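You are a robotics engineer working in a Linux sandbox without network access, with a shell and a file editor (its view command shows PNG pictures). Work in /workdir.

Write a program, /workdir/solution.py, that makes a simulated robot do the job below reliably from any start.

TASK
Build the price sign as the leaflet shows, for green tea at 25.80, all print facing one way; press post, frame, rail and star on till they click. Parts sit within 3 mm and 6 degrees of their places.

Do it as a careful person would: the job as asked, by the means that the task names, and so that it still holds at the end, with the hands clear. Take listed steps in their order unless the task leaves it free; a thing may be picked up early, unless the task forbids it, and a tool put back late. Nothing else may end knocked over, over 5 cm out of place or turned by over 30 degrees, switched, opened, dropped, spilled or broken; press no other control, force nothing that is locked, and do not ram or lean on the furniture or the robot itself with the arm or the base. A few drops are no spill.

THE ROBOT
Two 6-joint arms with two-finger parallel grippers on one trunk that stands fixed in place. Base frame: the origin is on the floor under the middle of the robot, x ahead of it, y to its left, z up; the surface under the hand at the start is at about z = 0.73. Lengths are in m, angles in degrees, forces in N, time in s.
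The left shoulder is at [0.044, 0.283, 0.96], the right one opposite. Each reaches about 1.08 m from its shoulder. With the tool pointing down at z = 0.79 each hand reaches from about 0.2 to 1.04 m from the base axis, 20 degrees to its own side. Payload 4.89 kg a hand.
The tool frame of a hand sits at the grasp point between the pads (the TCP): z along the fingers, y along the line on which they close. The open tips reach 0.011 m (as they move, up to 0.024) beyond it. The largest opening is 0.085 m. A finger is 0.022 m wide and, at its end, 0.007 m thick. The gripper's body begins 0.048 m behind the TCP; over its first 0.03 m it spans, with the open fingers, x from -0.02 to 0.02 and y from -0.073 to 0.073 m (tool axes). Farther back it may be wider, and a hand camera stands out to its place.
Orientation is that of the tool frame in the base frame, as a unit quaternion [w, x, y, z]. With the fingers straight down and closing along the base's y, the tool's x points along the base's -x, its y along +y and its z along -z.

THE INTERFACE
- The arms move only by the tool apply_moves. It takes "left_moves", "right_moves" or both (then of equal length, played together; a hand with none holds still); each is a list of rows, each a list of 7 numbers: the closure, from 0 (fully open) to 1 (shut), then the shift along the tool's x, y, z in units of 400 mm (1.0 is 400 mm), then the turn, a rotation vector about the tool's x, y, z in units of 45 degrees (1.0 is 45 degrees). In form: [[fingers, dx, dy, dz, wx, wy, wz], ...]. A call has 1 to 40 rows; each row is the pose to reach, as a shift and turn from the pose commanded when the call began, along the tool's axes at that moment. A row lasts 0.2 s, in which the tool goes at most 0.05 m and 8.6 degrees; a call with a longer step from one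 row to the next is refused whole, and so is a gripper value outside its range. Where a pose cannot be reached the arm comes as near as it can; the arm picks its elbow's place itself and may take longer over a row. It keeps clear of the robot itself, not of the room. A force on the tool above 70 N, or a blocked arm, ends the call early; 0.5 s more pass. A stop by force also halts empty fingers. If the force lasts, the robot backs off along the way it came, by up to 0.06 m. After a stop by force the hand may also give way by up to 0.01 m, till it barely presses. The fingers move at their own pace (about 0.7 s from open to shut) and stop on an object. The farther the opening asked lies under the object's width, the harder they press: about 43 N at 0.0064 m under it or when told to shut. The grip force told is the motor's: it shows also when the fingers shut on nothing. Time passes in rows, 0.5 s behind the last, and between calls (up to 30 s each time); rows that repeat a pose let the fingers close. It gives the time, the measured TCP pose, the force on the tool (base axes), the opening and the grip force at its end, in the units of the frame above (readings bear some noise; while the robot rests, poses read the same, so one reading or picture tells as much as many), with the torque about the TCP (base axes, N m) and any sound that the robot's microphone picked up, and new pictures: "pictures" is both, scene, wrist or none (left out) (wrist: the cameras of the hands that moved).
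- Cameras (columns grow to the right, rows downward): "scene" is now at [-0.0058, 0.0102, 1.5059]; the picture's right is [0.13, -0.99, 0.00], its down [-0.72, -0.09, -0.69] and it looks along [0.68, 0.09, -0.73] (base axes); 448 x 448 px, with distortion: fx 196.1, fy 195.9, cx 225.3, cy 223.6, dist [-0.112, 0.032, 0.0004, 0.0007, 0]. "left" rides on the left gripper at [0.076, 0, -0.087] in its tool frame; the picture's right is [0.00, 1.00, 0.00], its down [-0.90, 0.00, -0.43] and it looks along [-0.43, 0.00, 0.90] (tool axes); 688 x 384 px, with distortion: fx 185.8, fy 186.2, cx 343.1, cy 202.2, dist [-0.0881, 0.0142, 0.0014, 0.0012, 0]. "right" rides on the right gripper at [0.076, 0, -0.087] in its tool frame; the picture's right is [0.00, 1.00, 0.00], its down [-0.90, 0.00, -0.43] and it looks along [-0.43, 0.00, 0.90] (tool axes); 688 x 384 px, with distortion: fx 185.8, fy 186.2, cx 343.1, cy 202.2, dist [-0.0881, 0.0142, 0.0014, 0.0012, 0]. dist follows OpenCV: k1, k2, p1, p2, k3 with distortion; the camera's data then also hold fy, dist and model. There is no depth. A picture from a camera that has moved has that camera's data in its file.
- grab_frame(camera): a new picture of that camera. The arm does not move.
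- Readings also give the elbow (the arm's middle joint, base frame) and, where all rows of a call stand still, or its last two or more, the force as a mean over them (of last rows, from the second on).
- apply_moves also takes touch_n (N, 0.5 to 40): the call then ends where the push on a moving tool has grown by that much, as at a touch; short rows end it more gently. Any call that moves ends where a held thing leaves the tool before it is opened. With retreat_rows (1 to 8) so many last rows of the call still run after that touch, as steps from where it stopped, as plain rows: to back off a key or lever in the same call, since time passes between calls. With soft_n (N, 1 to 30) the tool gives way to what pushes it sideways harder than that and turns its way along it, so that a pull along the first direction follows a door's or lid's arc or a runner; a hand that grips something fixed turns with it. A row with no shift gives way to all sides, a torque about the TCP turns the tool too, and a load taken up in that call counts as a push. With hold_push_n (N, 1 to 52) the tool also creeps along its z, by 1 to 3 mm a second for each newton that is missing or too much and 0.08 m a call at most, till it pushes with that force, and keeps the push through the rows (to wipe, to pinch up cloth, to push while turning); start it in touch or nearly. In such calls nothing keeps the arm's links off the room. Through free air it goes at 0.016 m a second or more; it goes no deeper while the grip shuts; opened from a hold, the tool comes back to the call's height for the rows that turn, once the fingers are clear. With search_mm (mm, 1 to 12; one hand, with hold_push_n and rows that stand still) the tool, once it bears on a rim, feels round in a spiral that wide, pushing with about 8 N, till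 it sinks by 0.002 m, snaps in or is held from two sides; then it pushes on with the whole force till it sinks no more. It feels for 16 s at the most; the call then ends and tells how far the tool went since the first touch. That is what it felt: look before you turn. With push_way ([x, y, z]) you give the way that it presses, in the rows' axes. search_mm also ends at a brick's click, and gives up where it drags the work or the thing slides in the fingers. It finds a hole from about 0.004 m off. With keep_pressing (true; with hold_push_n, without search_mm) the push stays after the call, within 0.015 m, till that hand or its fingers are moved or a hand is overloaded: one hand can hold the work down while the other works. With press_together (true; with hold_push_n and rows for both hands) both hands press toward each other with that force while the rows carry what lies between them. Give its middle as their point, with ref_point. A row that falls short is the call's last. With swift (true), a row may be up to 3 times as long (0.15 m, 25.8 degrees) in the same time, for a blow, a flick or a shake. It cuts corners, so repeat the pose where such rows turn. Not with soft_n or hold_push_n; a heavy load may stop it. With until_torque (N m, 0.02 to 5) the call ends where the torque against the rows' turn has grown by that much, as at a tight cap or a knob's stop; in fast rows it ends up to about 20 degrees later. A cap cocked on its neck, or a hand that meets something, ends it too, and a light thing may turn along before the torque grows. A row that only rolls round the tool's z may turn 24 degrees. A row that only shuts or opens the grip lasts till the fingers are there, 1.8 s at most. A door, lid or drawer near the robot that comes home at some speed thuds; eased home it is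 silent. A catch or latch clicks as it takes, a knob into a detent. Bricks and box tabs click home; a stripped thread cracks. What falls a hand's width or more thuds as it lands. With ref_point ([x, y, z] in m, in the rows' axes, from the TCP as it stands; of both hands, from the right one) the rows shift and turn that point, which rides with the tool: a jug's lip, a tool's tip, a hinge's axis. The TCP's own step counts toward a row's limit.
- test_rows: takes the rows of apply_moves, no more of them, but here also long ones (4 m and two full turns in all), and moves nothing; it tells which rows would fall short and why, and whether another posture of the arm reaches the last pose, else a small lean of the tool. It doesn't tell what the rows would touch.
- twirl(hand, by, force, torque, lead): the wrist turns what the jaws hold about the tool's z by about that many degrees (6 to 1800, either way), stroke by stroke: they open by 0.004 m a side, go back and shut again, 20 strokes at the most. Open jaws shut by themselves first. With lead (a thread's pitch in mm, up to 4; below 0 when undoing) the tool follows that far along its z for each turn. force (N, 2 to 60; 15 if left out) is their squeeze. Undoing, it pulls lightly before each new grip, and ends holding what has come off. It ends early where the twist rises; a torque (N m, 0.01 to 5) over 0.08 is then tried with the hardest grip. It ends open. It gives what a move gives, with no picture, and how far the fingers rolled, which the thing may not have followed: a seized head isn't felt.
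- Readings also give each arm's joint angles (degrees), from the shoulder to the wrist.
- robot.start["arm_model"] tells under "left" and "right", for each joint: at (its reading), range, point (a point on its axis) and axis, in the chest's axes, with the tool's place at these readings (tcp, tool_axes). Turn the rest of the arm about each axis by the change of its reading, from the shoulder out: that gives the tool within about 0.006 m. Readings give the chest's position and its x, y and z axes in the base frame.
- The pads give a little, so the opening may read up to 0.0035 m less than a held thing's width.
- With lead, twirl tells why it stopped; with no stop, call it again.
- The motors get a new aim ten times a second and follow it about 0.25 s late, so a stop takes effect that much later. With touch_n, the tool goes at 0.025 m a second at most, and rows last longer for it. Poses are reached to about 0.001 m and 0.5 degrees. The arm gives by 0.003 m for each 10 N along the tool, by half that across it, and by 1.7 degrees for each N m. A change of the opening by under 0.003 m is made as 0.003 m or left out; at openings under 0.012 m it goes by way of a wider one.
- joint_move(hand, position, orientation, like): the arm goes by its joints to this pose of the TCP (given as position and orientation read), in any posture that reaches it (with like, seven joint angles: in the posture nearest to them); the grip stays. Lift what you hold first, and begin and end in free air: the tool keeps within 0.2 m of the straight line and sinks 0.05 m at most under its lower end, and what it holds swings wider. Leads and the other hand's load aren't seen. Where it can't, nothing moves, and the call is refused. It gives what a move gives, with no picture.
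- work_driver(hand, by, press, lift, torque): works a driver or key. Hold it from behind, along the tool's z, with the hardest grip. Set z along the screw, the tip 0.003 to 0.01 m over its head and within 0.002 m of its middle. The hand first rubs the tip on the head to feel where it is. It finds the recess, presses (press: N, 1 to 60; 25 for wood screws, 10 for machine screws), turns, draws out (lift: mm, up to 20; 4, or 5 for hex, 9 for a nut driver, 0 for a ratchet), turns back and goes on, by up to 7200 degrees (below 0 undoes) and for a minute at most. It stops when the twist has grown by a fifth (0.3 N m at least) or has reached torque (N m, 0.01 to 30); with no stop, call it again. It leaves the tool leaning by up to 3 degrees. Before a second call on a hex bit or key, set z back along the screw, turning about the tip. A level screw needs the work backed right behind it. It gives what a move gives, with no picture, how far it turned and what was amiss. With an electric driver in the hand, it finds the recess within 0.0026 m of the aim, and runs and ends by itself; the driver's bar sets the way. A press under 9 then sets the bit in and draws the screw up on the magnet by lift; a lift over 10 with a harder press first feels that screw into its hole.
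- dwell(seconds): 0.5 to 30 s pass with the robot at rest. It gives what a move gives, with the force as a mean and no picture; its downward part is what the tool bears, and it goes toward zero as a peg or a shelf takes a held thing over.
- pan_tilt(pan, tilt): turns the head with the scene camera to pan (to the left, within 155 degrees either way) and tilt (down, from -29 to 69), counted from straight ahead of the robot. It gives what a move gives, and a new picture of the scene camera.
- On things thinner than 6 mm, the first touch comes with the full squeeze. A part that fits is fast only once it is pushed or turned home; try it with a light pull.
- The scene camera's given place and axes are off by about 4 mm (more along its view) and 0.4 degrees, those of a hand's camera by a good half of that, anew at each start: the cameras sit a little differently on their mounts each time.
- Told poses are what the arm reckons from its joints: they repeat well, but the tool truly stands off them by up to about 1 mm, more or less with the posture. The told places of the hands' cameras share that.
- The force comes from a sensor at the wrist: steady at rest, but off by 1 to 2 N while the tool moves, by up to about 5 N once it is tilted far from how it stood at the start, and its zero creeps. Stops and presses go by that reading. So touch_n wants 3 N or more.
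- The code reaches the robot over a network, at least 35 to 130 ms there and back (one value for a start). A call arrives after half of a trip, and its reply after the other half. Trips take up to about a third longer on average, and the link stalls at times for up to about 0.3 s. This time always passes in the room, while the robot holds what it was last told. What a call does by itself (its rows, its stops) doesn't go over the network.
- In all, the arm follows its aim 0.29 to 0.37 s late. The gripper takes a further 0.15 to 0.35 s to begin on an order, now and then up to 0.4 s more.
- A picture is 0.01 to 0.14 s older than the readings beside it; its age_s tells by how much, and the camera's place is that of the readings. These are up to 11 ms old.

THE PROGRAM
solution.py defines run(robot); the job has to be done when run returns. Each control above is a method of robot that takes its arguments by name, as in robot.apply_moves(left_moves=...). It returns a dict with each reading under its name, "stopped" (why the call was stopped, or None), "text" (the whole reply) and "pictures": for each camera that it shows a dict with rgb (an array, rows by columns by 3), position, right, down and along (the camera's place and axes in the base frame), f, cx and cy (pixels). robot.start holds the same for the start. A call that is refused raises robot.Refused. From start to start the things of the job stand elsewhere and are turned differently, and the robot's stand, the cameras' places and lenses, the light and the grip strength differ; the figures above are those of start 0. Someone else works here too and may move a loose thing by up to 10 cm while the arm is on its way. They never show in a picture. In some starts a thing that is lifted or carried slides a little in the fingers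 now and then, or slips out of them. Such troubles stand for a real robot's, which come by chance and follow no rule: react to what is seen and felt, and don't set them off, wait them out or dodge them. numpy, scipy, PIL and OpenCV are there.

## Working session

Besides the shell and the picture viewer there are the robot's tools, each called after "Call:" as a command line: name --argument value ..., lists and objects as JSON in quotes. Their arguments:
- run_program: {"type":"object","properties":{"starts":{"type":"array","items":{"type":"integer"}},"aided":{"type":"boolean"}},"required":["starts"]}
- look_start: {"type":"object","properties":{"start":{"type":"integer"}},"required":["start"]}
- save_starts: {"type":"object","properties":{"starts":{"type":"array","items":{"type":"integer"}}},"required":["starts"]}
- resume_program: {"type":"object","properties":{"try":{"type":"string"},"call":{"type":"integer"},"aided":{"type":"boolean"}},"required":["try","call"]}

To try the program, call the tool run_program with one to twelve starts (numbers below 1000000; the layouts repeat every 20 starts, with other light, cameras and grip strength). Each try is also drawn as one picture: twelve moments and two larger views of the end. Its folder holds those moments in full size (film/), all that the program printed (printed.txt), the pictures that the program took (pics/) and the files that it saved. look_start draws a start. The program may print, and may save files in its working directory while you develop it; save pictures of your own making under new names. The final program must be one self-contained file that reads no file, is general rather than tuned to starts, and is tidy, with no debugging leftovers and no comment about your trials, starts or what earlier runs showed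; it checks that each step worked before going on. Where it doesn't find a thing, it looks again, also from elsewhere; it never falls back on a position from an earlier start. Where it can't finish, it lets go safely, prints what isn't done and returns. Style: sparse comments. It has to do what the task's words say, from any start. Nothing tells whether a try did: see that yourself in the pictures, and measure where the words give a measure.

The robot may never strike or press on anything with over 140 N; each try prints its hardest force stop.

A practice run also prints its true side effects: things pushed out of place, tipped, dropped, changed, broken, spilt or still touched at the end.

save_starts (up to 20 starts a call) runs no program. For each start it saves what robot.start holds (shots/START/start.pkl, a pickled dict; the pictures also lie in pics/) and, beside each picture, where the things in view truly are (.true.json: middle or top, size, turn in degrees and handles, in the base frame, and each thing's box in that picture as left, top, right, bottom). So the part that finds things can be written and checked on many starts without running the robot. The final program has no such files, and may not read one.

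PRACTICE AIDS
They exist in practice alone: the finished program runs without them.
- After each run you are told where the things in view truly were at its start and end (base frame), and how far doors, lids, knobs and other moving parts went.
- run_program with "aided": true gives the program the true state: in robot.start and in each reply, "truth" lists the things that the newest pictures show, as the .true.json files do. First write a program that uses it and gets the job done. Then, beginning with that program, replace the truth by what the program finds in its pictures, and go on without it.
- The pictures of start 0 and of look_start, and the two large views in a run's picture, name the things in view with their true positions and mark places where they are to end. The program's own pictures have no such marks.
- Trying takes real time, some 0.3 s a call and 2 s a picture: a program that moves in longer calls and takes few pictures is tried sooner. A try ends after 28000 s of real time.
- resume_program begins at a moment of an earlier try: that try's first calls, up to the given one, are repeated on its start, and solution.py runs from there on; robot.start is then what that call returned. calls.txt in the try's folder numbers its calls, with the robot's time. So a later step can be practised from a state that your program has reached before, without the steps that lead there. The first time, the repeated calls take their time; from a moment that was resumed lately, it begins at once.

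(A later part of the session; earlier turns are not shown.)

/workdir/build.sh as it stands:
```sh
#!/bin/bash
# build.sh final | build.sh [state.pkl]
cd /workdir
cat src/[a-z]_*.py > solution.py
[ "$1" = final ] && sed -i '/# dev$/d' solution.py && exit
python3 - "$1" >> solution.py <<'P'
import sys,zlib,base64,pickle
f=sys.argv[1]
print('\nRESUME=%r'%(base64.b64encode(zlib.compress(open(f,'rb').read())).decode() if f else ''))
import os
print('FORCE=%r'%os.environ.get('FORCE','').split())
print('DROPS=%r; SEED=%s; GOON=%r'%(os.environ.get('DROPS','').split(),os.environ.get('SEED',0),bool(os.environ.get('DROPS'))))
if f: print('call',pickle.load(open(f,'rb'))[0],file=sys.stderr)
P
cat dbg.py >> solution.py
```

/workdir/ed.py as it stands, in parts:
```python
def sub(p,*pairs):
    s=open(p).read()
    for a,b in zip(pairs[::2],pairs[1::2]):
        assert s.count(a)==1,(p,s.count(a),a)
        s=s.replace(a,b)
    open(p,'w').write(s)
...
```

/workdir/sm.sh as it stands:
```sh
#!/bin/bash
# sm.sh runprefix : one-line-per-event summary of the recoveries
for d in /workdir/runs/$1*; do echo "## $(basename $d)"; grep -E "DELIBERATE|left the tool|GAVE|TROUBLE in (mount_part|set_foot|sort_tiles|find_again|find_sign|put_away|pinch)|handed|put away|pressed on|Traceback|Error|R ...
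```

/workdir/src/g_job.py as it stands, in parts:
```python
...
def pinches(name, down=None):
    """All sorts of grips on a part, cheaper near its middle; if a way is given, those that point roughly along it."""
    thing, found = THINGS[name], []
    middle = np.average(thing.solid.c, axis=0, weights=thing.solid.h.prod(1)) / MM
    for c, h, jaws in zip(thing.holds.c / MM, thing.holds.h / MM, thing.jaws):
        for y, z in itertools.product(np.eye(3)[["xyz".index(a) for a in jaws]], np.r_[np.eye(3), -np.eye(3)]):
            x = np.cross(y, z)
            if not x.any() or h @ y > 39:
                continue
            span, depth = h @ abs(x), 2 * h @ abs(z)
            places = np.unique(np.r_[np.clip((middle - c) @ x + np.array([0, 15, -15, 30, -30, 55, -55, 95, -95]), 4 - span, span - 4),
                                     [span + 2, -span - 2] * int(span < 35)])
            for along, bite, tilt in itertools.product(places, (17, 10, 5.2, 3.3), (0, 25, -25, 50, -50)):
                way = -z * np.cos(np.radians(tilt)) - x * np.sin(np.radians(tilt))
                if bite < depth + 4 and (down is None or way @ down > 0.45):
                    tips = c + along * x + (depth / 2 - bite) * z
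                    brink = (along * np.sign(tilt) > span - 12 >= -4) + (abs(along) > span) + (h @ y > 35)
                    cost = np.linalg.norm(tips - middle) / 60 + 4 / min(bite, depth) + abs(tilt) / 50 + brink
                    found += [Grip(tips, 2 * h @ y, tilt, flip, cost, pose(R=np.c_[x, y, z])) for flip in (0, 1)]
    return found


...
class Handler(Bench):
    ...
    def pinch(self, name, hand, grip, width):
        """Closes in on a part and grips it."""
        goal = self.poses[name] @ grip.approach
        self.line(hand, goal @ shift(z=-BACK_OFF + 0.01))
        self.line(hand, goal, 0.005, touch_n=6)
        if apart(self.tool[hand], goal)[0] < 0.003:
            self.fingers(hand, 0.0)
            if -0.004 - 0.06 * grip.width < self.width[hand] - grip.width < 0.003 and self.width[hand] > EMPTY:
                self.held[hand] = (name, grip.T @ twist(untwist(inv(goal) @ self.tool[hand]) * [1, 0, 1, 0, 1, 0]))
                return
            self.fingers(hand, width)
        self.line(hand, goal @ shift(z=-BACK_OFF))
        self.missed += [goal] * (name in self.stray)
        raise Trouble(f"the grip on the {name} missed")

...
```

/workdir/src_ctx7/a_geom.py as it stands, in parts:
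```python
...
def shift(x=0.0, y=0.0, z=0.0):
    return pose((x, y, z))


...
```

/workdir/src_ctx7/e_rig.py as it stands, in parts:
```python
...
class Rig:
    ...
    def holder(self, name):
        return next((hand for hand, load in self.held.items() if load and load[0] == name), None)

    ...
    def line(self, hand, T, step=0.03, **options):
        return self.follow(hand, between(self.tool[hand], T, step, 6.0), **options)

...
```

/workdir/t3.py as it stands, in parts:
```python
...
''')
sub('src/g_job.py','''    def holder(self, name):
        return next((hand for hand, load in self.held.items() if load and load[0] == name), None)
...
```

```bash
cd /workdir && cat > /tmp/e.py <<'E'
from ed import *
sub('src/g_job.py','''        """Closes in on a part and grips it."""
        goal = self.poses[name] @ grip.approach
''','''        """Closes in on a part and grips it. For one that lies flat the bevelled tips must go right down."""
        goal, fallen = self.poses[name] @ grip.approach, name in self.stray and not self.holder(name)
''','''        self.line(hand, goal, 0.005, touch_n=6)
''','''        self.line(hand, goal @ shift(z=0.002 * fallen), 0.005, touch_n=6)
''','''        self.missed += [goal] * (name in self.stray)
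''','''        self.missed += [goal] * fallen
''','''+ 4 / min(bite, depth) + abs(tilt) / 50 + brink''','''+ 4 / min(bite, depth) + abs(tilt) / min(5 * bite, 50) + brink''')
E
python3 /tmp/e.py; ./build.sh; cat src/d_arm.py | head -60; cat lg.sh
```

```text
# ---------------------------------------------------------------- arms and hands

OPEN, EMPTY = 0.085, 0.0015
MOUNT = mm(76, 0, -87) @ turn("y", -25.5) @ turn("z", 90)


def tip(width):
    """How far the finger tips reach beyond the TCP."""
    return min(np.sqrt(0.0571 ** 2 - (width / 2 - 0.005) ** 2) - 0.032, 0.0243)


def hand_boxes(width, camera=True):
    w, t = width / 2 / MM, tip(width) / MM
    finger = [(-11, 11, w, w + 7.5, t - 38, t), (-11, 11, w + 1, w + 12.5, t - 45, t - 6),
              (-14, 14, w + 1, min(w + 31, 73), t - 57, t - 42), (-19, 19, w - 1, min(w + 45, 73), -48, t - 55)]
    rows = finger + [(r[0], r[1], -r[2], -r[3], r[4], r[5]) for r in finger]
    side = 66 + w / 6
    rows += [(-20, 20, -side, side, -98, -48), (-38, 38, -40, 40, -200, -98), (-58, -34, -18, 18, -126, -83)]
    if camera:
        rows += [(62, 99, -20, 20, -120, -84), (30, 66, -6, 6, -130, -105)]
    return Boxes.spans(rows)


class Arm:
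    """Closed-form kinematics, elbow up. A posture: base, shoulder, elbow, wrist pitch, wrist yaw, roll (radians)."""

    def __init__(self, model, chest, side):
        p = np.array(model["point"]) + chest
        self.side, self.base = side, p[0]
        across = unit(np.array(model["axis"][1]))
        self.upper, self.fore = (np.linalg.norm(np.cross(p[b] - p[a], across)) for a, b in ((1, 3), (3, 4)))
        self.offset = abs((p[5] - p[0]) @ across)
        self.wrist = abs((p[6] - p[5]) @ model["axis"][5])
        self.hand = abs((np.array(model["tcp"]) + chest - p[5]) @ model["axis"][6])

    def _plane(self, turned):
        c, s = np.cos(turned), np.sin(turned)
        return np.array([c, -self.side * s, 0]), np.array([-s, -self.side * c, 0])

    def solve(self, T, bend=14.0):
        """The posture for a tool pose, or None if it is out of easy reach."""
        x, z = T[:3, 0], T[:3, 2]
        w = T[:3, 3] - self.hand * z - self.base
        radius = np.hypot(w[0], w[1])
        if radius < 0.25:
            return None
        turned = np.arctan2(-self.side * w[1], w[0]) - np.arcsin(self.offset / radius)
        ahead, inward = self._plane(turned)
        yaw = np.arccos(np.clip(z @ inward, -1, 1))
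        pitch = np.arctan2(z @ ahead, -z[2])
        u, h = w @ ahead - self.wrist * np.cos(pitch), w[2] - self.wrist * np.sin(pitch)
        c = (u * u + h * h - self.upper ** 2 - self.fore ** 2) / (2 * self.upper * self.fore)
        if not np.cos(np.radians(150)) < c < np.cos(np.radians(bend)):
            return None
        elbow = np.arccos(c)
        shoulder = np.arctan2(u, h) - np.arctan2(self.fore * np.sin(elbow), self.upper + self.fore * c)
        back = -np.cos(pitch) * ahead - [0, 0, np.sin(pitch)]
        roll = self.side * np.arctan2(np.cross(x, back) @ z, x @ back)
#!/bin/bash
# lg.sh run-dir-glob pattern
for d in /workdir/runs/$1; do echo "## $(basename $d)"; grep -E "$2" $d/log.txt | cut -c1-${3:-200}; done
```

Call:
run_program --starts '[40,41,42,43,44,45,46,47,48,49]'

```text
start 40: the program ran to its end; ended at 800 s after 448 calls; force stops 0; side effects: none; picture: runs/021_start40/film.png
truly, at the start (base frame, m): sign foot middle [0.565, 0.104, 0.746], turned -90.0 degrees; figure eight tile middle [0.636, -0.098, 0.768], turned -89.0 degrees; point tile middle [0.638, -0.206, 0.768], turned -89.0 degrees; figure two tile middle [0.64, -0.26, 0.768], turned -89.0 degrees; figure zero tile middle [0.692, -0.118, 0.79], turned -89.0 degrees; white currency tile middle [0.694, -0.176, 0.79], turned -89.0 degrees; figure five tile middle [0.696, -0.292, 0.79], turned -89.0 degrees; green tea card middle [0.678, 0.402, 0.766], turned -88.0 degrees; sign post middle [0.771, -0.007, 0.745], turned 96.0 degrees; sign frame middle [0.789, 0.281, 0.813], turned -105.0 degrees; top rail middle [0.571, 0.392, 0.743], turned -90.0 degrees; orange star middle [0.805, -0.17, 0.772], turned -84.0 degrees; figure nine tile middle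 [0.695, -0.234, 0.79], turned -89.0 degrees; figure six tile middle [0.641, -0.314, 0.768], turned -89.0 degrees; peach tea card middle [0.628, 0.4, 0.766], turned -88.0 degrees; figure three tile middle [0.637, -0.152, 0.768], turned -89.0 degrees
truly, at the end (base frame, m): sign foot middle [0.415, 0.022, 0.746], turned 180.0 degrees; figure eight tile middle [0.404, 0.038, 0.856], turned 180.0 degrees; point tile middle [0.436, 0.038, 0.856], turned 180.0 degrees; figure two tile middle [0.509, 0.037, 0.856], turned 180.0 degrees; figure zero tile middle [0.361, 0.038, 0.856], turned 180.0 degrees; white currency tile middle [0.319, 0.039, 0.856], turned 180.0 degrees; figure five tile middle [0.467, 0.037, 0.856], turned 180.0 degrees; green tea card middle [0.415, 0.007, 0.918], turned 180.0 degrees; sign post middle [0.415, 0.022, 0.779], turned 0.0 degrees; sign frame middle [0.415, 0.022, 0.874], turned 180.0 degrees; top rail middle [0.415, 0.008, 0.953], turned 180.0 degrees; orange star middle [0.415, 0.008, 0.987], turned 180.0 degrees; peach tea card middle [0.628, 0.4, 0.766], turned -88.0 degrees; figure six tile middle [0.642, -0.314, 0.768], turned -88.0 degrees; card rack middle [0.653, 0.401, 0.742], turned -88.0 degrees; cup holder middle [0.595, -0.595, 0.745], turned -90.0 degrees

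start 41: the program ran to its end; ended at 602 s after 366 calls; force stops 0; side effects: none; picture: runs/021_start41/film.png
truly, at the start (base frame, m): sign foot middle [0.51, 0.063, 0.746], turned -66.0 degrees; figure eight tile middle [0.47, -0.094, 0.768], turned -88.0 degrees; point tile middle [0.474, -0.202, 0.768], turned -88.0 degrees; figure two tile middle [0.475, -0.256, 0.768], turned -88.0 degrees; figure zero tile middle [0.527, -0.113, 0.79], turned -88.0 degrees; white currency tile middle [0.529, -0.171, 0.79], turned -88.0 degrees; figure five tile middle [0.532, -0.287, 0.79], turned -88.0 degrees; green tea card middle [0.579, 0.356, 0.766], turned -90.0 degrees; sign post middle [0.618, -0.255, 0.74], turned -17.0 degrees; sign frame middle [0.769, 0.394, 0.803], turned 176.0 degrees; top rail middle [0.467, 0.339, 0.743], turned -96.0 degrees; orange star middle [0.706, -0.179, 0.772], turned -88.0 degrees; figure nine tile middle [0.531, -0.229, 0.79], turned -88.0 degrees; figure six tile middle [0.477, -0.31, 0.768], turned -88.0 degrees; peach tea card middle [0.529, 0.355, 0.766], turned -90.0 degrees; tile rack middle [0.502, -0.201, 0.752], turned -88.0 degrees
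truly, at the end (base frame, m): sign foot middle [0.45, 0.07, 0.746], turned -180.0 degrees; figure eight tile middle [0.439, 0.086, 0.856], turned -179.0 degrees; point tile middle [0.47, 0.086, 0.856], turned -180.0 degrees; figure two tile middle [0.544, 0.087, 0.856], turned -180.0 degrees; figure zero tile middle [0.396, 0.086, 0.856], turned -180.0 degrees; white currency tile middle [0.355, 0.086, 0.856], turned -180.0 degrees; figure five tile middle [0.502, 0.086, 0.856], turned -179.0 degrees; green tea card middle [0.45, 0.056, 0.918], turned -180.0 degrees; sign post middle [0.45, 0.07, 0.779], turned -1.0 degrees; sign frame middle [0.45, 0.07, 0.874], turned -180.0 degrees; top rail middle [0.45, 0.056, 0.953], turned -180.0 degrees; orange star middle [0.45, 0.056, 0.987], turned -179.0 degrees; figure six tile middle [0.477, -0.31, 0.768], turned -88.0 degrees; peach tea card middle [0.529, 0.355, 0.766], turned -90.0 degrees; figure nine tile middle [0.53, -0.229, 0.79], turned -88.0 degrees; card rack middle [0.554, 0.355, 0.742], turned -90.0 degrees

start 42: the program ran to its end; ended at 773 s after 443 calls; force stops 0; side effects: none; picture: runs/021_start42/film.png
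truly, at the start (base frame, m): sign foot middle [0.625, -0.013, 0.746], turned -145.0 degrees; figure eight tile middle [0.645, -0.192, 0.768], turned -92.0 degrees; point tile middle [0.642, -0.3, 0.768], turned -92.0 degrees; figure two tile middle [0.64, -0.354, 0.768], turned -92.0 degrees; figure zero tile middle [0.7, -0.215, 0.79], turned -92.0 degrees; white currency tile middle [0.699, -0.273, 0.79], turned -92.0 degrees; figure five tile middle [0.695, -0.389, 0.79], turned -92.0 degrees; green tea card middle [0.68, 0.278, 0.766], turned -86.0 degrees; sign post middle [0.825, 0.003, 0.74], turned -96.0 degrees; sign frame middle [0.8, 0.284, 0.813], turned -87.0 degrees; top rail middle [0.566, 0.285, 0.743], turned -95.0 degrees; orange star middle [0.811, -0.319, 0.772], turned -73.0 degrees; peach tea card middle [0.63, 0.274, 0.766], turned -86.0 degrees; figure nine tile middle [0.697, -0.331, 0.79], turned -92.0 degrees; card rack middle [0.655, 0.276, 0.742], turned -86.0 degrees; frame rest middle [0.8, 0.284, 0.747], turned -87.0 degrees
truly, at the end (base frame, m): sign foot middle [0.452, 0.0, 0.746], turned -180.0 degrees; figure eight tile middle [0.441, 0.016, 0.856], turned -180.0 degrees; point tile middle [0.473, 0.016, 0.856], turned -180.0 degrees; figure two tile middle [0.546, 0.017, 0.856], turned -180.0 degrees; figure zero tile middle [0.399, 0.016, 0.856], turned -179.0 degrees; white currency tile middle [0.356, 0.015, 0.856], turned -180.0 degrees; figure five tile middle [0.503, 0.017, 0.856], turned -180.0 degrees; green tea card middle [0.453, -0.014, 0.918], turned -180.0 degrees; sign post middle [0.452, 0.0, 0.779], turned 0.0 degrees; sign frame middle [0.452, 0.0, 0.874], turned -180.0 degrees; top rail middle [0.452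, -0.014, 0.953], turned -179.0 degrees; orange star middle [0.452, -0.014, 0.987], turned -180.0 degrees; figure six tile middle [0.638, -0.408, 0.768], turned -91.0 degrees; peach tea card middle [0.629, 0.274, 0.766], turned -86.0 degrees; figure nine tile middle [0.696, -0.33, 0.79], turned -91.0 degrees; figure three tile middle [0.642, -0.246, 0.768], turned -91.0 degrees

start 43: the program ran to its end; ended at 632 s after 383 calls; force stops 0; side effects: none; picture: runs/021_start43/film.png
truly, at the start (base frame, m): sign foot middle [0.664, 0.111, 0.746], turned -96.0 degrees; figure eight tile middle [0.606, -0.046, 0.768], turned -79.0 degrees; point tile middle [0.627, -0.152, 0.768], turned -79.0 degrees; figure two tile middle [0.637, -0.205, 0.768], turned -79.0 degrees; figure zero tile middle [0.665, -0.055, 0.79], turned -79.0 degrees; white currency tile middle [0.676, -0.112, 0.79], turned -79.0 degrees; figure five tile middle [0.699, -0.226, 0.79], turned -79.0 degrees; green tea card middle [0.714, 0.398, 0.766], turned -82.0 degrees; sign post middle [0.849, 0.133, 0.74], turned 76.0 degrees; sign frame middle [0.812, 0.321, 0.813], turned -91.0 degrees; top rail middle [0.577, 0.392, 0.743], turned -84.0 degrees; orange star middle [0.827, -0.169, 0.772], turned -90.0 degrees; figure six tile middle [0.648, -0.258, 0.768], turned -79.0 degrees; figure nine tile middle [0.687, -0.169, 0.79], turned -79.0 degrees; figure three tile middle [0.616, -0.099, 0.768], turned -79.0 degrees; tile rack middle [0.654, -0.146, 0.752], turned -79.0 degrees
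truly, at the end (base frame, m): sign foot middle [0.421, 0.122, 0.746], turned -180.0 degrees; figure eight tile middle [0.41, 0.138, 0.856], turned 180.0 degrees; point tile middle [0.44, 0.138, 0.856], turned -180.0 degrees; figure two tile middle [0.514, 0.139, 0.856], turned -180.0 degrees; figure zero tile middle [0.367, 0.138, 0.856], turned -180.0 degrees; white currency tile middle [0.326, 0.138, 0.856], turned -180.0 degrees; figure five tile middle [0.471, 0.138, 0.856], turned -180.0 degrees; green tea card middle [0.42, 0.108, 0.918], turned -180.0 degrees; sign post middle [0.421, 0.122, 0.779], turned 0.0 degrees; sign frame middle [0.421, 0.122, 0.874], turned -180.0 degrees; top rail middle [0.421, 0.108, 0.953], turned -180.0 degrees; orange star middle [0.421, 0.108, 0.987], turned -180.0 degrees; peach tea card middle [0.665, 0.391, 0.766], turned -82.0 degrees; figure six tile middle [0.645, -0.257, 0.768], turned -79.0 degrees

start 44: the program ran to its end; ended at 694 s after 429 calls; force stops 0; side effects: none; picture: runs/021_start44/film.png
truly, at the start (base frame, m): sign foot middle [0.661, 0.065, 0.746], turned 83.0 degrees; figure eight tile middle [0.593, -0.104, 0.768], turned -95.0 degrees; point tile middle [0.584, -0.212, 0.768], turned -95.0 degrees; figure two tile middle [0.579, -0.266, 0.768], turned -95.0 degrees; figure zero tile middle [0.647, -0.13, 0.79], turned -95.0 degrees; white currency tile middle [0.642, -0.187, 0.79], turned -95.0 degrees; figure five tile middle [0.632, -0.303, 0.79], turned -95.0 degrees; green tea card middle [0.684, 0.361, 0.766], turned -86.0 degrees; sign post middle [0.727, -0.163, 0.74], turned 120.0 degrees; sign frame middle [0.869, 0.423, 0.809], turned -8.0 degrees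; top rail middle [0.573, 0.366, 0.743], turned -91.0 degrees; orange star middle [0.806, -0.171, 0.772], turned -88.0 degrees; figure nine tile middle [0.637, -0.245, 0.79], turned -95.0 degrees; figure three tile middle [0.588, -0.158, 0.768], turned -95.0 degrees; peach tea card middle [0.634, 0.357, 0.766], turned -86.0 degrees; figure six tile middle [0.575, -0.319, 0.768], turned -95.0 degrees
truly, at the end (base frame, m): sign foot middle [0.45, 0.08, 0.746], turned -180.0 degrees; figure eight tile middle [0.439, 0.096, 0.856], turned -180.0 degrees; point tile middle [0.47, 0.096, 0.856], turned -180.0 degrees; figure two tile middle [0.544, 0.096, 0.856], turned -180.0 degrees; figure zero tile middle [0.396, 0.096, 0.856], turned -180.0 degrees; white currency tile middle [0.355, 0.095, 0.856], turned -180.0 degrees; figure five tile middle [0.501, 0.096, 0.856], turned -180.0 degrees; green tea card middle [0.451, 0.065, 0.918], turned -180.0 degrees; sign post middle [0.45, 0.08, 0.779], turned 1.0 degrees; sign frame middle [0.45, 0.08, 0.874], turned -180.0 degrees; top rail middle [0.45, 0.066, 0.953], turned -180.0 degrees; orange star middle [0.45, 0.066, 0.987], turned -179.0 degrees; figure six tile middle [0.575, -0.319, 0.768], turned -95.0 degrees; peach tea card middle [0.634, 0.357, 0.766], turned -86.0 degrees; figure nine tile middle [0.637, -0.245, 0.79], turned -95.0 degrees; card rack middle [0.659, 0.359, 0.742], turned -86.0 degrees

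start 45: the program ran to its end; ended at 719 s after 434 calls; force stops 0; side effects: none; picture: runs/021_start45/film.png
truly, at the start (base frame, m): sign foot middle [0.778, 0.021, 0.746], turned -20.0 degrees; figure eight tile middle [0.712, -0.157, 0.768], turned -115.0 degrees; point tile middle [0.666, -0.254, 0.768], turned -115.0 degrees; figure two tile middle [0.643, -0.303, 0.768], turned -115.0 degrees; figure zero tile middle [0.754, -0.199, 0.79], turned -115.0 degrees; white currency tile middle [0.729, -0.252, 0.79], turned -115.0 degrees; figure five tile middle [0.68, -0.357, 0.79], turned -115.0 degrees; green tea card middle [0.731, 0.276, 0.766], turned -95.0 degrees; sign post middle [0.923, -0.239, 0.74], turned 86.0 degrees; sign frame middle [0.914, 0.289, 0.809], turned 173.0 degrees; top rail middle [0.617, 0.314, 0.743], turned -94.0 degrees; orange star middle [0.845, -0.25, 0.772], turned -90.0 degrees; figure six tile middle [0.62, -0.352, 0.768], turned -115.0 degrees; figure three tile middle [0.689, -0.205, 0.768], turned -115.0 degrees; figure nine tile middle [0.704, -0.304, 0.79], turned -115.0 degrees; peach tea card middle [0.681, 0.28, 0.766], turned -95.0 degrees
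truly, at the end (base frame, m): sign foot middle [0.464, 0.022, 0.746], turned -178.0 degrees; figure eight tile middle [0.452, 0.037, 0.856], turned -178.0 degrees; point tile middle [0.483, 0.038, 0.856], turned -178.0 degrees; figure two tile middle [0.557, 0.041, 0.856], turned -177.0 degrees; figure zero tile middle [0.41, 0.035, 0.856], turned -178.0 degrees; white currency tile middle [0.368, 0.033, 0.856], turned -178.0 degrees; figure five tile middle [0.514, 0.039, 0.856], turned -177.0 degrees; green tea card middle [0.464, 0.007, 0.918], turned -178.0 degrees; sign post middle [0.464, 0.021, 0.779], turned 2.0 degrees; sign frame middle [0.464, 0.021, 0.874], turned -178.0 degrees; top rail middle [0.465, 0.007, 0.953], turned -178.0 degrees; orange star middle [0.465, 0.007, 0.987], turned -178.0 degrees; figure six tile middle [0.618, -0.351, 0.768], turned -115.0 degrees; figure nine tile middle [0.702, -0.303, 0.79], turned -115.0 degrees; peach tea card middle [0.681, 0.28, 0.766], turned -95.0 degrees

start 46: the program ran to its end; ended at 587 s after 352 calls; force stops 0; side effects: none; picture: runs/021_start46/film.png
truly, at the start (base frame, m): sign foot middle [0.661, 0.144, 0.746], turned 106.0 degrees; figure eight tile middle [0.611, -0.08, 0.768], turned -97.0 degrees; point tile middle [0.598, -0.188, 0.768], turned -97.0 degrees; figure two tile middle [0.591, -0.241, 0.768], turned -97.0 degrees; figure zero tile middle [0.664, -0.108, 0.79], turned -97.0 degrees; white currency tile middle [0.657, -0.166, 0.79], turned -97.0 degrees; figure five tile middle [0.643, -0.281, 0.79], turned -97.0 degrees; green tea card middle [0.645, 0.389, 0.766], turned -86.0 degrees; sign post middle [0.592, 0.0, 0.74], turned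 -171.0 degrees; sign frame middle [0.742, 0.416, 0.813], turned -96.0 degrees; top rail middle [0.514, 0.314, 0.743], turned 89.0 degrees; orange star middle [0.759, -0.192, 0.772], turned -95.0 degrees; figure three tile middle [0.604, -0.134, 0.768], turned -97.0 degrees; figure nine tile middle [0.65, -0.223, 0.79], turned -97.0 degrees; peach tea card middle [0.595, 0.386, 0.766], turned -86.0 degrees; tile rack middle [0.625, -0.191, 0.752], turned -97.0 degrees
truly, at the end (base frame, m): sign foot middle [0.378, 0.03, 0.746], turned 180.0 degrees; figure eight tile middle [0.366, 0.046, 0.856], turned 180.0 degrees; point tile middle [0.398, 0.047, 0.856], turned 180.0 degrees; figure two tile middle [0.472, 0.046, 0.856], turned 180.0 degrees; figure zero tile middle [0.323, 0.046, 0.856], turned -180.0 degrees; white currency tile middle [0.282, 0.047, 0.856], turned -180.0 degrees; figure five tile middle [0.428, 0.046, 0.856], turned 180.0 degrees; green tea card middle [0.378, 0.017, 0.918], turned 180.0 degrees; sign post middle [0.378, 0.03, 0.779], turned 0.0 degrees; sign frame middle [0.378, 0.03, 0.874], turned 180.0 degrees; top rail middle [0.378, 0.016, 0.953], turned 0.0 degrees; orange star middle [0.378, 0.016, 0.987], turned -180.0 degrees; peach tea card middle [0.595, 0.386, 0.766], turned -86.0 degrees; figure six tile middle [0.579, -0.294, 0.768], turned -98.0 degrees; card rack middle [0.62, 0.388, 0.742], turned -86.0 degrees; cup holder middle [0.545, -0.595, 0.745], turned -90.0 degrees

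start 47: the program ran to its end; ended at 560 s after 347 calls; force stops 0; side effects: none; picture: runs/021_start47/film.png
truly, at the start (base frame, m): sign foot middle [0.726, 0.077, 0.746], turned 37.0 degrees; figure eight tile middle [0.59, -0.134, 0.768], turned -86.0 degrees; point tile middle [0.598, -0.241, 0.768], turned -86.0 degrees; figure two tile middle [0.602, -0.295, 0.768], turned -86.0 degrees; figure zero tile middle [0.647, -0.15, 0.79], turned -86.0 degrees; white currency tile middle [0.652, -0.208, 0.79], turned -86.0 degrees; figure five tile middle [0.66, -0.324, 0.79], turned -86.0 degrees; green tea card middle [0.675, 0.331, 0.766], turned -87.0 degrees; sign post middle [0.726, -0.083, 0.74], turned 60.0 degrees; sign frame middle [0.784, 0.359, 0.813], turned -99.0 degrees; top rail middle [0.569, 0.299, 0.743], turned 93.0 degrees; orange star middle [0.815, -0.193, 0.772], turned -83.0 degrees; figure nine tile middle [0.656, -0.266, 0.79], turned -86.0 degrees; figure six tile middle [0.606, -0.349, 0.768], turned -86.0 degrees; figure three tile middle [0.594, -0.188, 0.768], turned -86.0 degrees; tile rack middle [0.626, -0.239, 0.752], turned -86.0 degrees
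truly, at the end (base frame, m): sign foot middle [0.451, 0.029, 0.746], turned -180.0 degrees; figure eight tile middle [0.44, 0.045, 0.856], turned -179.0 degrees; point tile middle [0.471, 0.045, 0.856], turned -180.0 degrees; figure two tile middle [0.544, 0.046, 0.856], turned -180.0 degrees; figure zero tile middle [0.396, 0.045, 0.856], turned -179.0 degrees; white currency tile middle [0.355, 0.045, 0.856], turned -180.0 degrees; figure five tile middle [0.501, 0.046, 0.856], turned -180.0 degrees; green tea card middle [0.451, 0.015, 0.918], turned -180.0 degrees; sign post middle [0.451, 0.029, 0.779], turned -90.0 degrees; sign frame middle [0.451, 0.029, 0.874], turned -180.0 degrees; top rail middle [0.451, 0.015, 0.953], turned -180.0 degrees; orange star middle [0.451, 0.015, 0.987], turned -179.0 degrees; figure six tile middle [0.606, -0.349, 0.768], turned -85.0 degrees; peach tea card middle [0.625, 0.329, 0.766], turned -87.0 degrees; figure nine tile middle [0.655, -0.266, 0.79], turned -85.0 degrees; figure three tile middle [0.592, -0.188, 0.768], turned -85.0 degrees

start 48: the program ran to its end; ended at 696 s after 416 calls; force stops 0; side effects: none; picture: runs/021_start48/film.png
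truly, at the start (base frame, m): sign foot middle [0.576, 0.094, 0.746], turned 65.0 degrees; figure eight tile middle [0.492, -0.118, 0.768], turned -73.0 degrees; point tile middle [0.524, -0.221, 0.768], turned -73.0 degrees; figure two tile middle [0.539, -0.273, 0.768], turned -73.0 degrees; figure zero tile middle [0.551, -0.122, 0.79], turned -73.0 degrees; white currency tile middle [0.568, -0.177, 0.79], turned -73.0 degrees; figure five tile middle [0.603, -0.288, 0.79], turned -73.0 degrees; green tea card middle [0.575, 0.378, 0.766], turned -92.0 degrees; sign post middle [0.728, 0.073, 0.74], turned -162.0 degrees; sign frame middle [0.686, 0.372, 0.813], turned -102.0 degrees; top rail middle [0.466, 0.365, 0.743], turned -91.0 degrees; orange star middle [0.694, -0.253, 0.772], turned -90.0 degrees; figure nine tile middle [0.586, -0.233, 0.79], turned -73.0 degrees; figure six tile middle [0.555, -0.324, 0.768], turned -73.0 degrees; post rack middle [0.694, -0.218, 0.742], turned -90.0 degrees; tile rack middle [0.55, -0.213, 0.752], turned -73.0 degrees
truly, at the end (base frame, m): sign foot middle [0.45, 0.08, 0.746], turned 180.0 degrees; figure eight tile middle [0.439, 0.096, 0.856], turned 180.0 degrees; point tile middle [0.469, 0.096, 0.856], turned 180.0 degrees; figure two tile middle [0.544, 0.095, 0.856], turned 180.0 degrees; figure zero tile middle [0.396, 0.096, 0.856], turned 180.0 degrees; white currency tile middle [0.355, 0.096, 0.856], turned 180.0 degrees; figure five tile middle [0.501, 0.096, 0.856], turned 180.0 degrees; green tea card middle [0.45, 0.066, 0.918], turned 180.0 degrees; sign post middle [0.45, 0.08, 0.779], turned -1.0 degrees; sign frame middle [0.45, 0.08, 0.874], turned 180.0 degrees; top rail middle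 [0.45, 0.066, 0.953], turned 180.0 degrees; orange star middle [0.45, 0.066, 0.987], turned 180.0 degrees; peach tea card middle [0.526, 0.38, 0.766], turned -92.0 degrees; figure six tile middle [0.555, -0.325, 0.768], turned -73.0 degrees; card rack middle [0.551, 0.379, 0.742], turned -92.0 degrees; figure nine tile middle [0.585, -0.233, 0.79], turned -73.0 degrees

start 49: the program ran to its end; ended at 965 s after 542 calls; force stops 0; side effects: none; picture: runs/021_start49/film.png
truly, at the start (base frame, m): sign foot middle [0.588, 0.003, 0.746], turned -85.0 degrees; figure eight tile middle [0.488, -0.144, 0.768], turned -88.0 degrees; point tile middle [0.492, -0.252, 0.768], turned -88.0 degrees; figure two tile middle [0.493, -0.306, 0.768], turned -88.0 degrees; figure zero tile middle [0.545, -0.163, 0.79], turned -88.0 degrees; white currency tile middle [0.547, -0.221, 0.79], turned -88.0 degrees; figure five tile middle [0.55, -0.337, 0.79], turned -88.0 degrees; green tea card middle [0.59, 0.328, 0.766], turned -92.0 degrees; sign post middle [0.538, 0.146, 0.74], turned -149.0 degrees; sign frame middle [0.683, 0.311, 0.813], turned -94.0 degrees; top rail middle [0.464, 0.278, 0.743], turned 89.0 degrees; orange star middle [0.648, -0.316, 0.772], turned -98.0 degrees; figure nine tile middle [0.549, -0.279, 0.79], turned -88.0 degrees; post rack middle [0.653, -0.282, 0.742], turned -98.0 degrees; figure six tile middle [0.495, -0.36, 0.768], turned -88.0 degrees; peach tea card middle [0.54, 0.33, 0.766], turned -92.0 degrees
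truly, at the end (base frame, m): sign foot middle [0.45, 0.012, 0.746], turned 180.0 degrees; figure eight tile middle [0.44, 0.028, 0.856], turned 180.0 degrees; point tile middle [0.47, 0.028, 0.856], turned 180.0 degrees; figure two tile middle [0.543, 0.028, 0.856], turned 180.0 degrees; figure zero tile middle [0.396, 0.028, 0.856], turned -180.0 degrees; white currency tile middle [0.354, 0.029, 0.856], turned -180.0 degrees; figure five tile middle [0.501, 0.028, 0.856], turned 180.0 degrees; green tea card middle [0.45, -0.002, 0.918], turned 180.0 degrees; sign post middle [0.45, 0.012, 0.779], turned 0.0 degrees; sign frame middle [0.45, 0.012, 0.874], turned 180.0 degrees; top rail middle [0.45, -0.002, 0.953], turned 0.0 degrees; orange star middle [0.45, -0.002, 0.987], turned 180.0 degrees; figure six tile middle [0.491, -0.359, 0.768], turned -89.0 degrees; figure nine tile middle [0.545, -0.279, 0.79], turned -89.0 degrees; peach tea card middle [0.54, 0.33, 0.766], turned -92.0 degrees; figure three tile middle [0.487, -0.197, 0.768], turned -89.0 degrees
```

```bash
cd /workdir; cp -r src src_021; ./sm.sh 021; for d in runs/021*; do echo $d $(cat $d/printed.txt); done
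```

```text
## 021_start40
[158] SLIP;[199] ho;[380] SLIP;[425] ho;

## 021_start41
[79] ho;

## 021_start42
[81] ho;[285] SLIP;[320] ho;[347] SLIP;

## 021_start43
[88] pressed on top post True;[287] SLIP;

## 021_start44
[51] the foot is not where it was;[129] ho;[154] pressed on top post True;

## 021_start45
[287] search yuan;[301] search yuan;[302] the yuan does not go in;[363] SLIP;

## 021_start46
[89] pressed on top post True;

## 021_start47

## 021_start48
[52] the foot is not where it was;[131] ho;

## 021_start49
[80] ho;[165] SLIP;[202] ho;[203] SLIP;[250] ho;[311] SLIP;[332] SLIP;[370] ho;[500] SLIP;

runs/021_start40
runs/021_start41
runs/021_start42
runs/021_start43
runs/021_start44
runs/021_start45
runs/021_start46
runs/021_start47
runs/021_start48
runs/021_start49
```

View /workdir/runs/021_start49/film.png

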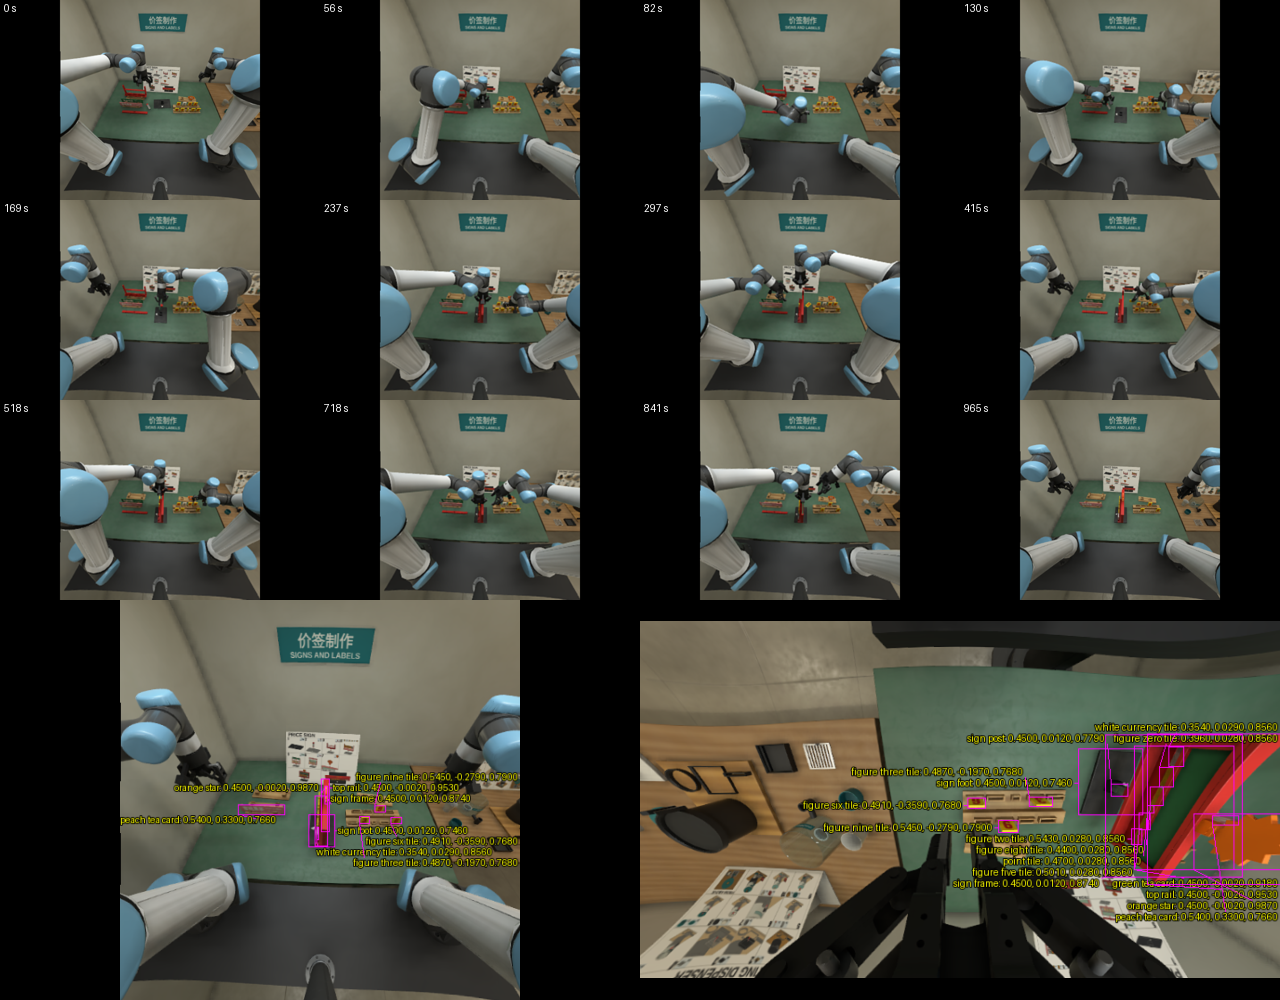

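```bash
cd /workdir && cat > fronts.py <<'E'
import sys,glob,cv2,numpy as np,os
# the last left-hand picture of each try, cropped
ims=[]
for d in sorted(glob.glob('runs/%s_start*'%sys.argv[1])):
    fs=sorted(glob.glob(d+'/pics/*_left.png'),key=lambda f:int(os.path.basename(f).split('_')[0]))
    im=cv2.imread(fs[-1])[20:330,150:610]
    im=(255*(im/255.)**0.7).astype(np.uint8)
    cv2.putText(im,d.split('start')[1],(4,18),0,0.6,(0,255,255),2); ims.append(im)
while len(ims)%4: ims.append(np.zeros_like(ims[0]))
cv2.imwrite('v/a.png',np.vstack([np.hstack(ims[i:i+4]) for i in range(0,len(ims),4)]))
E
ls runs/021_start40/pics | tail -5; python3 fronts.py 021
```

```text
486_right.png
491_left.json
491_left.png
493_left.json
493_left.png
```

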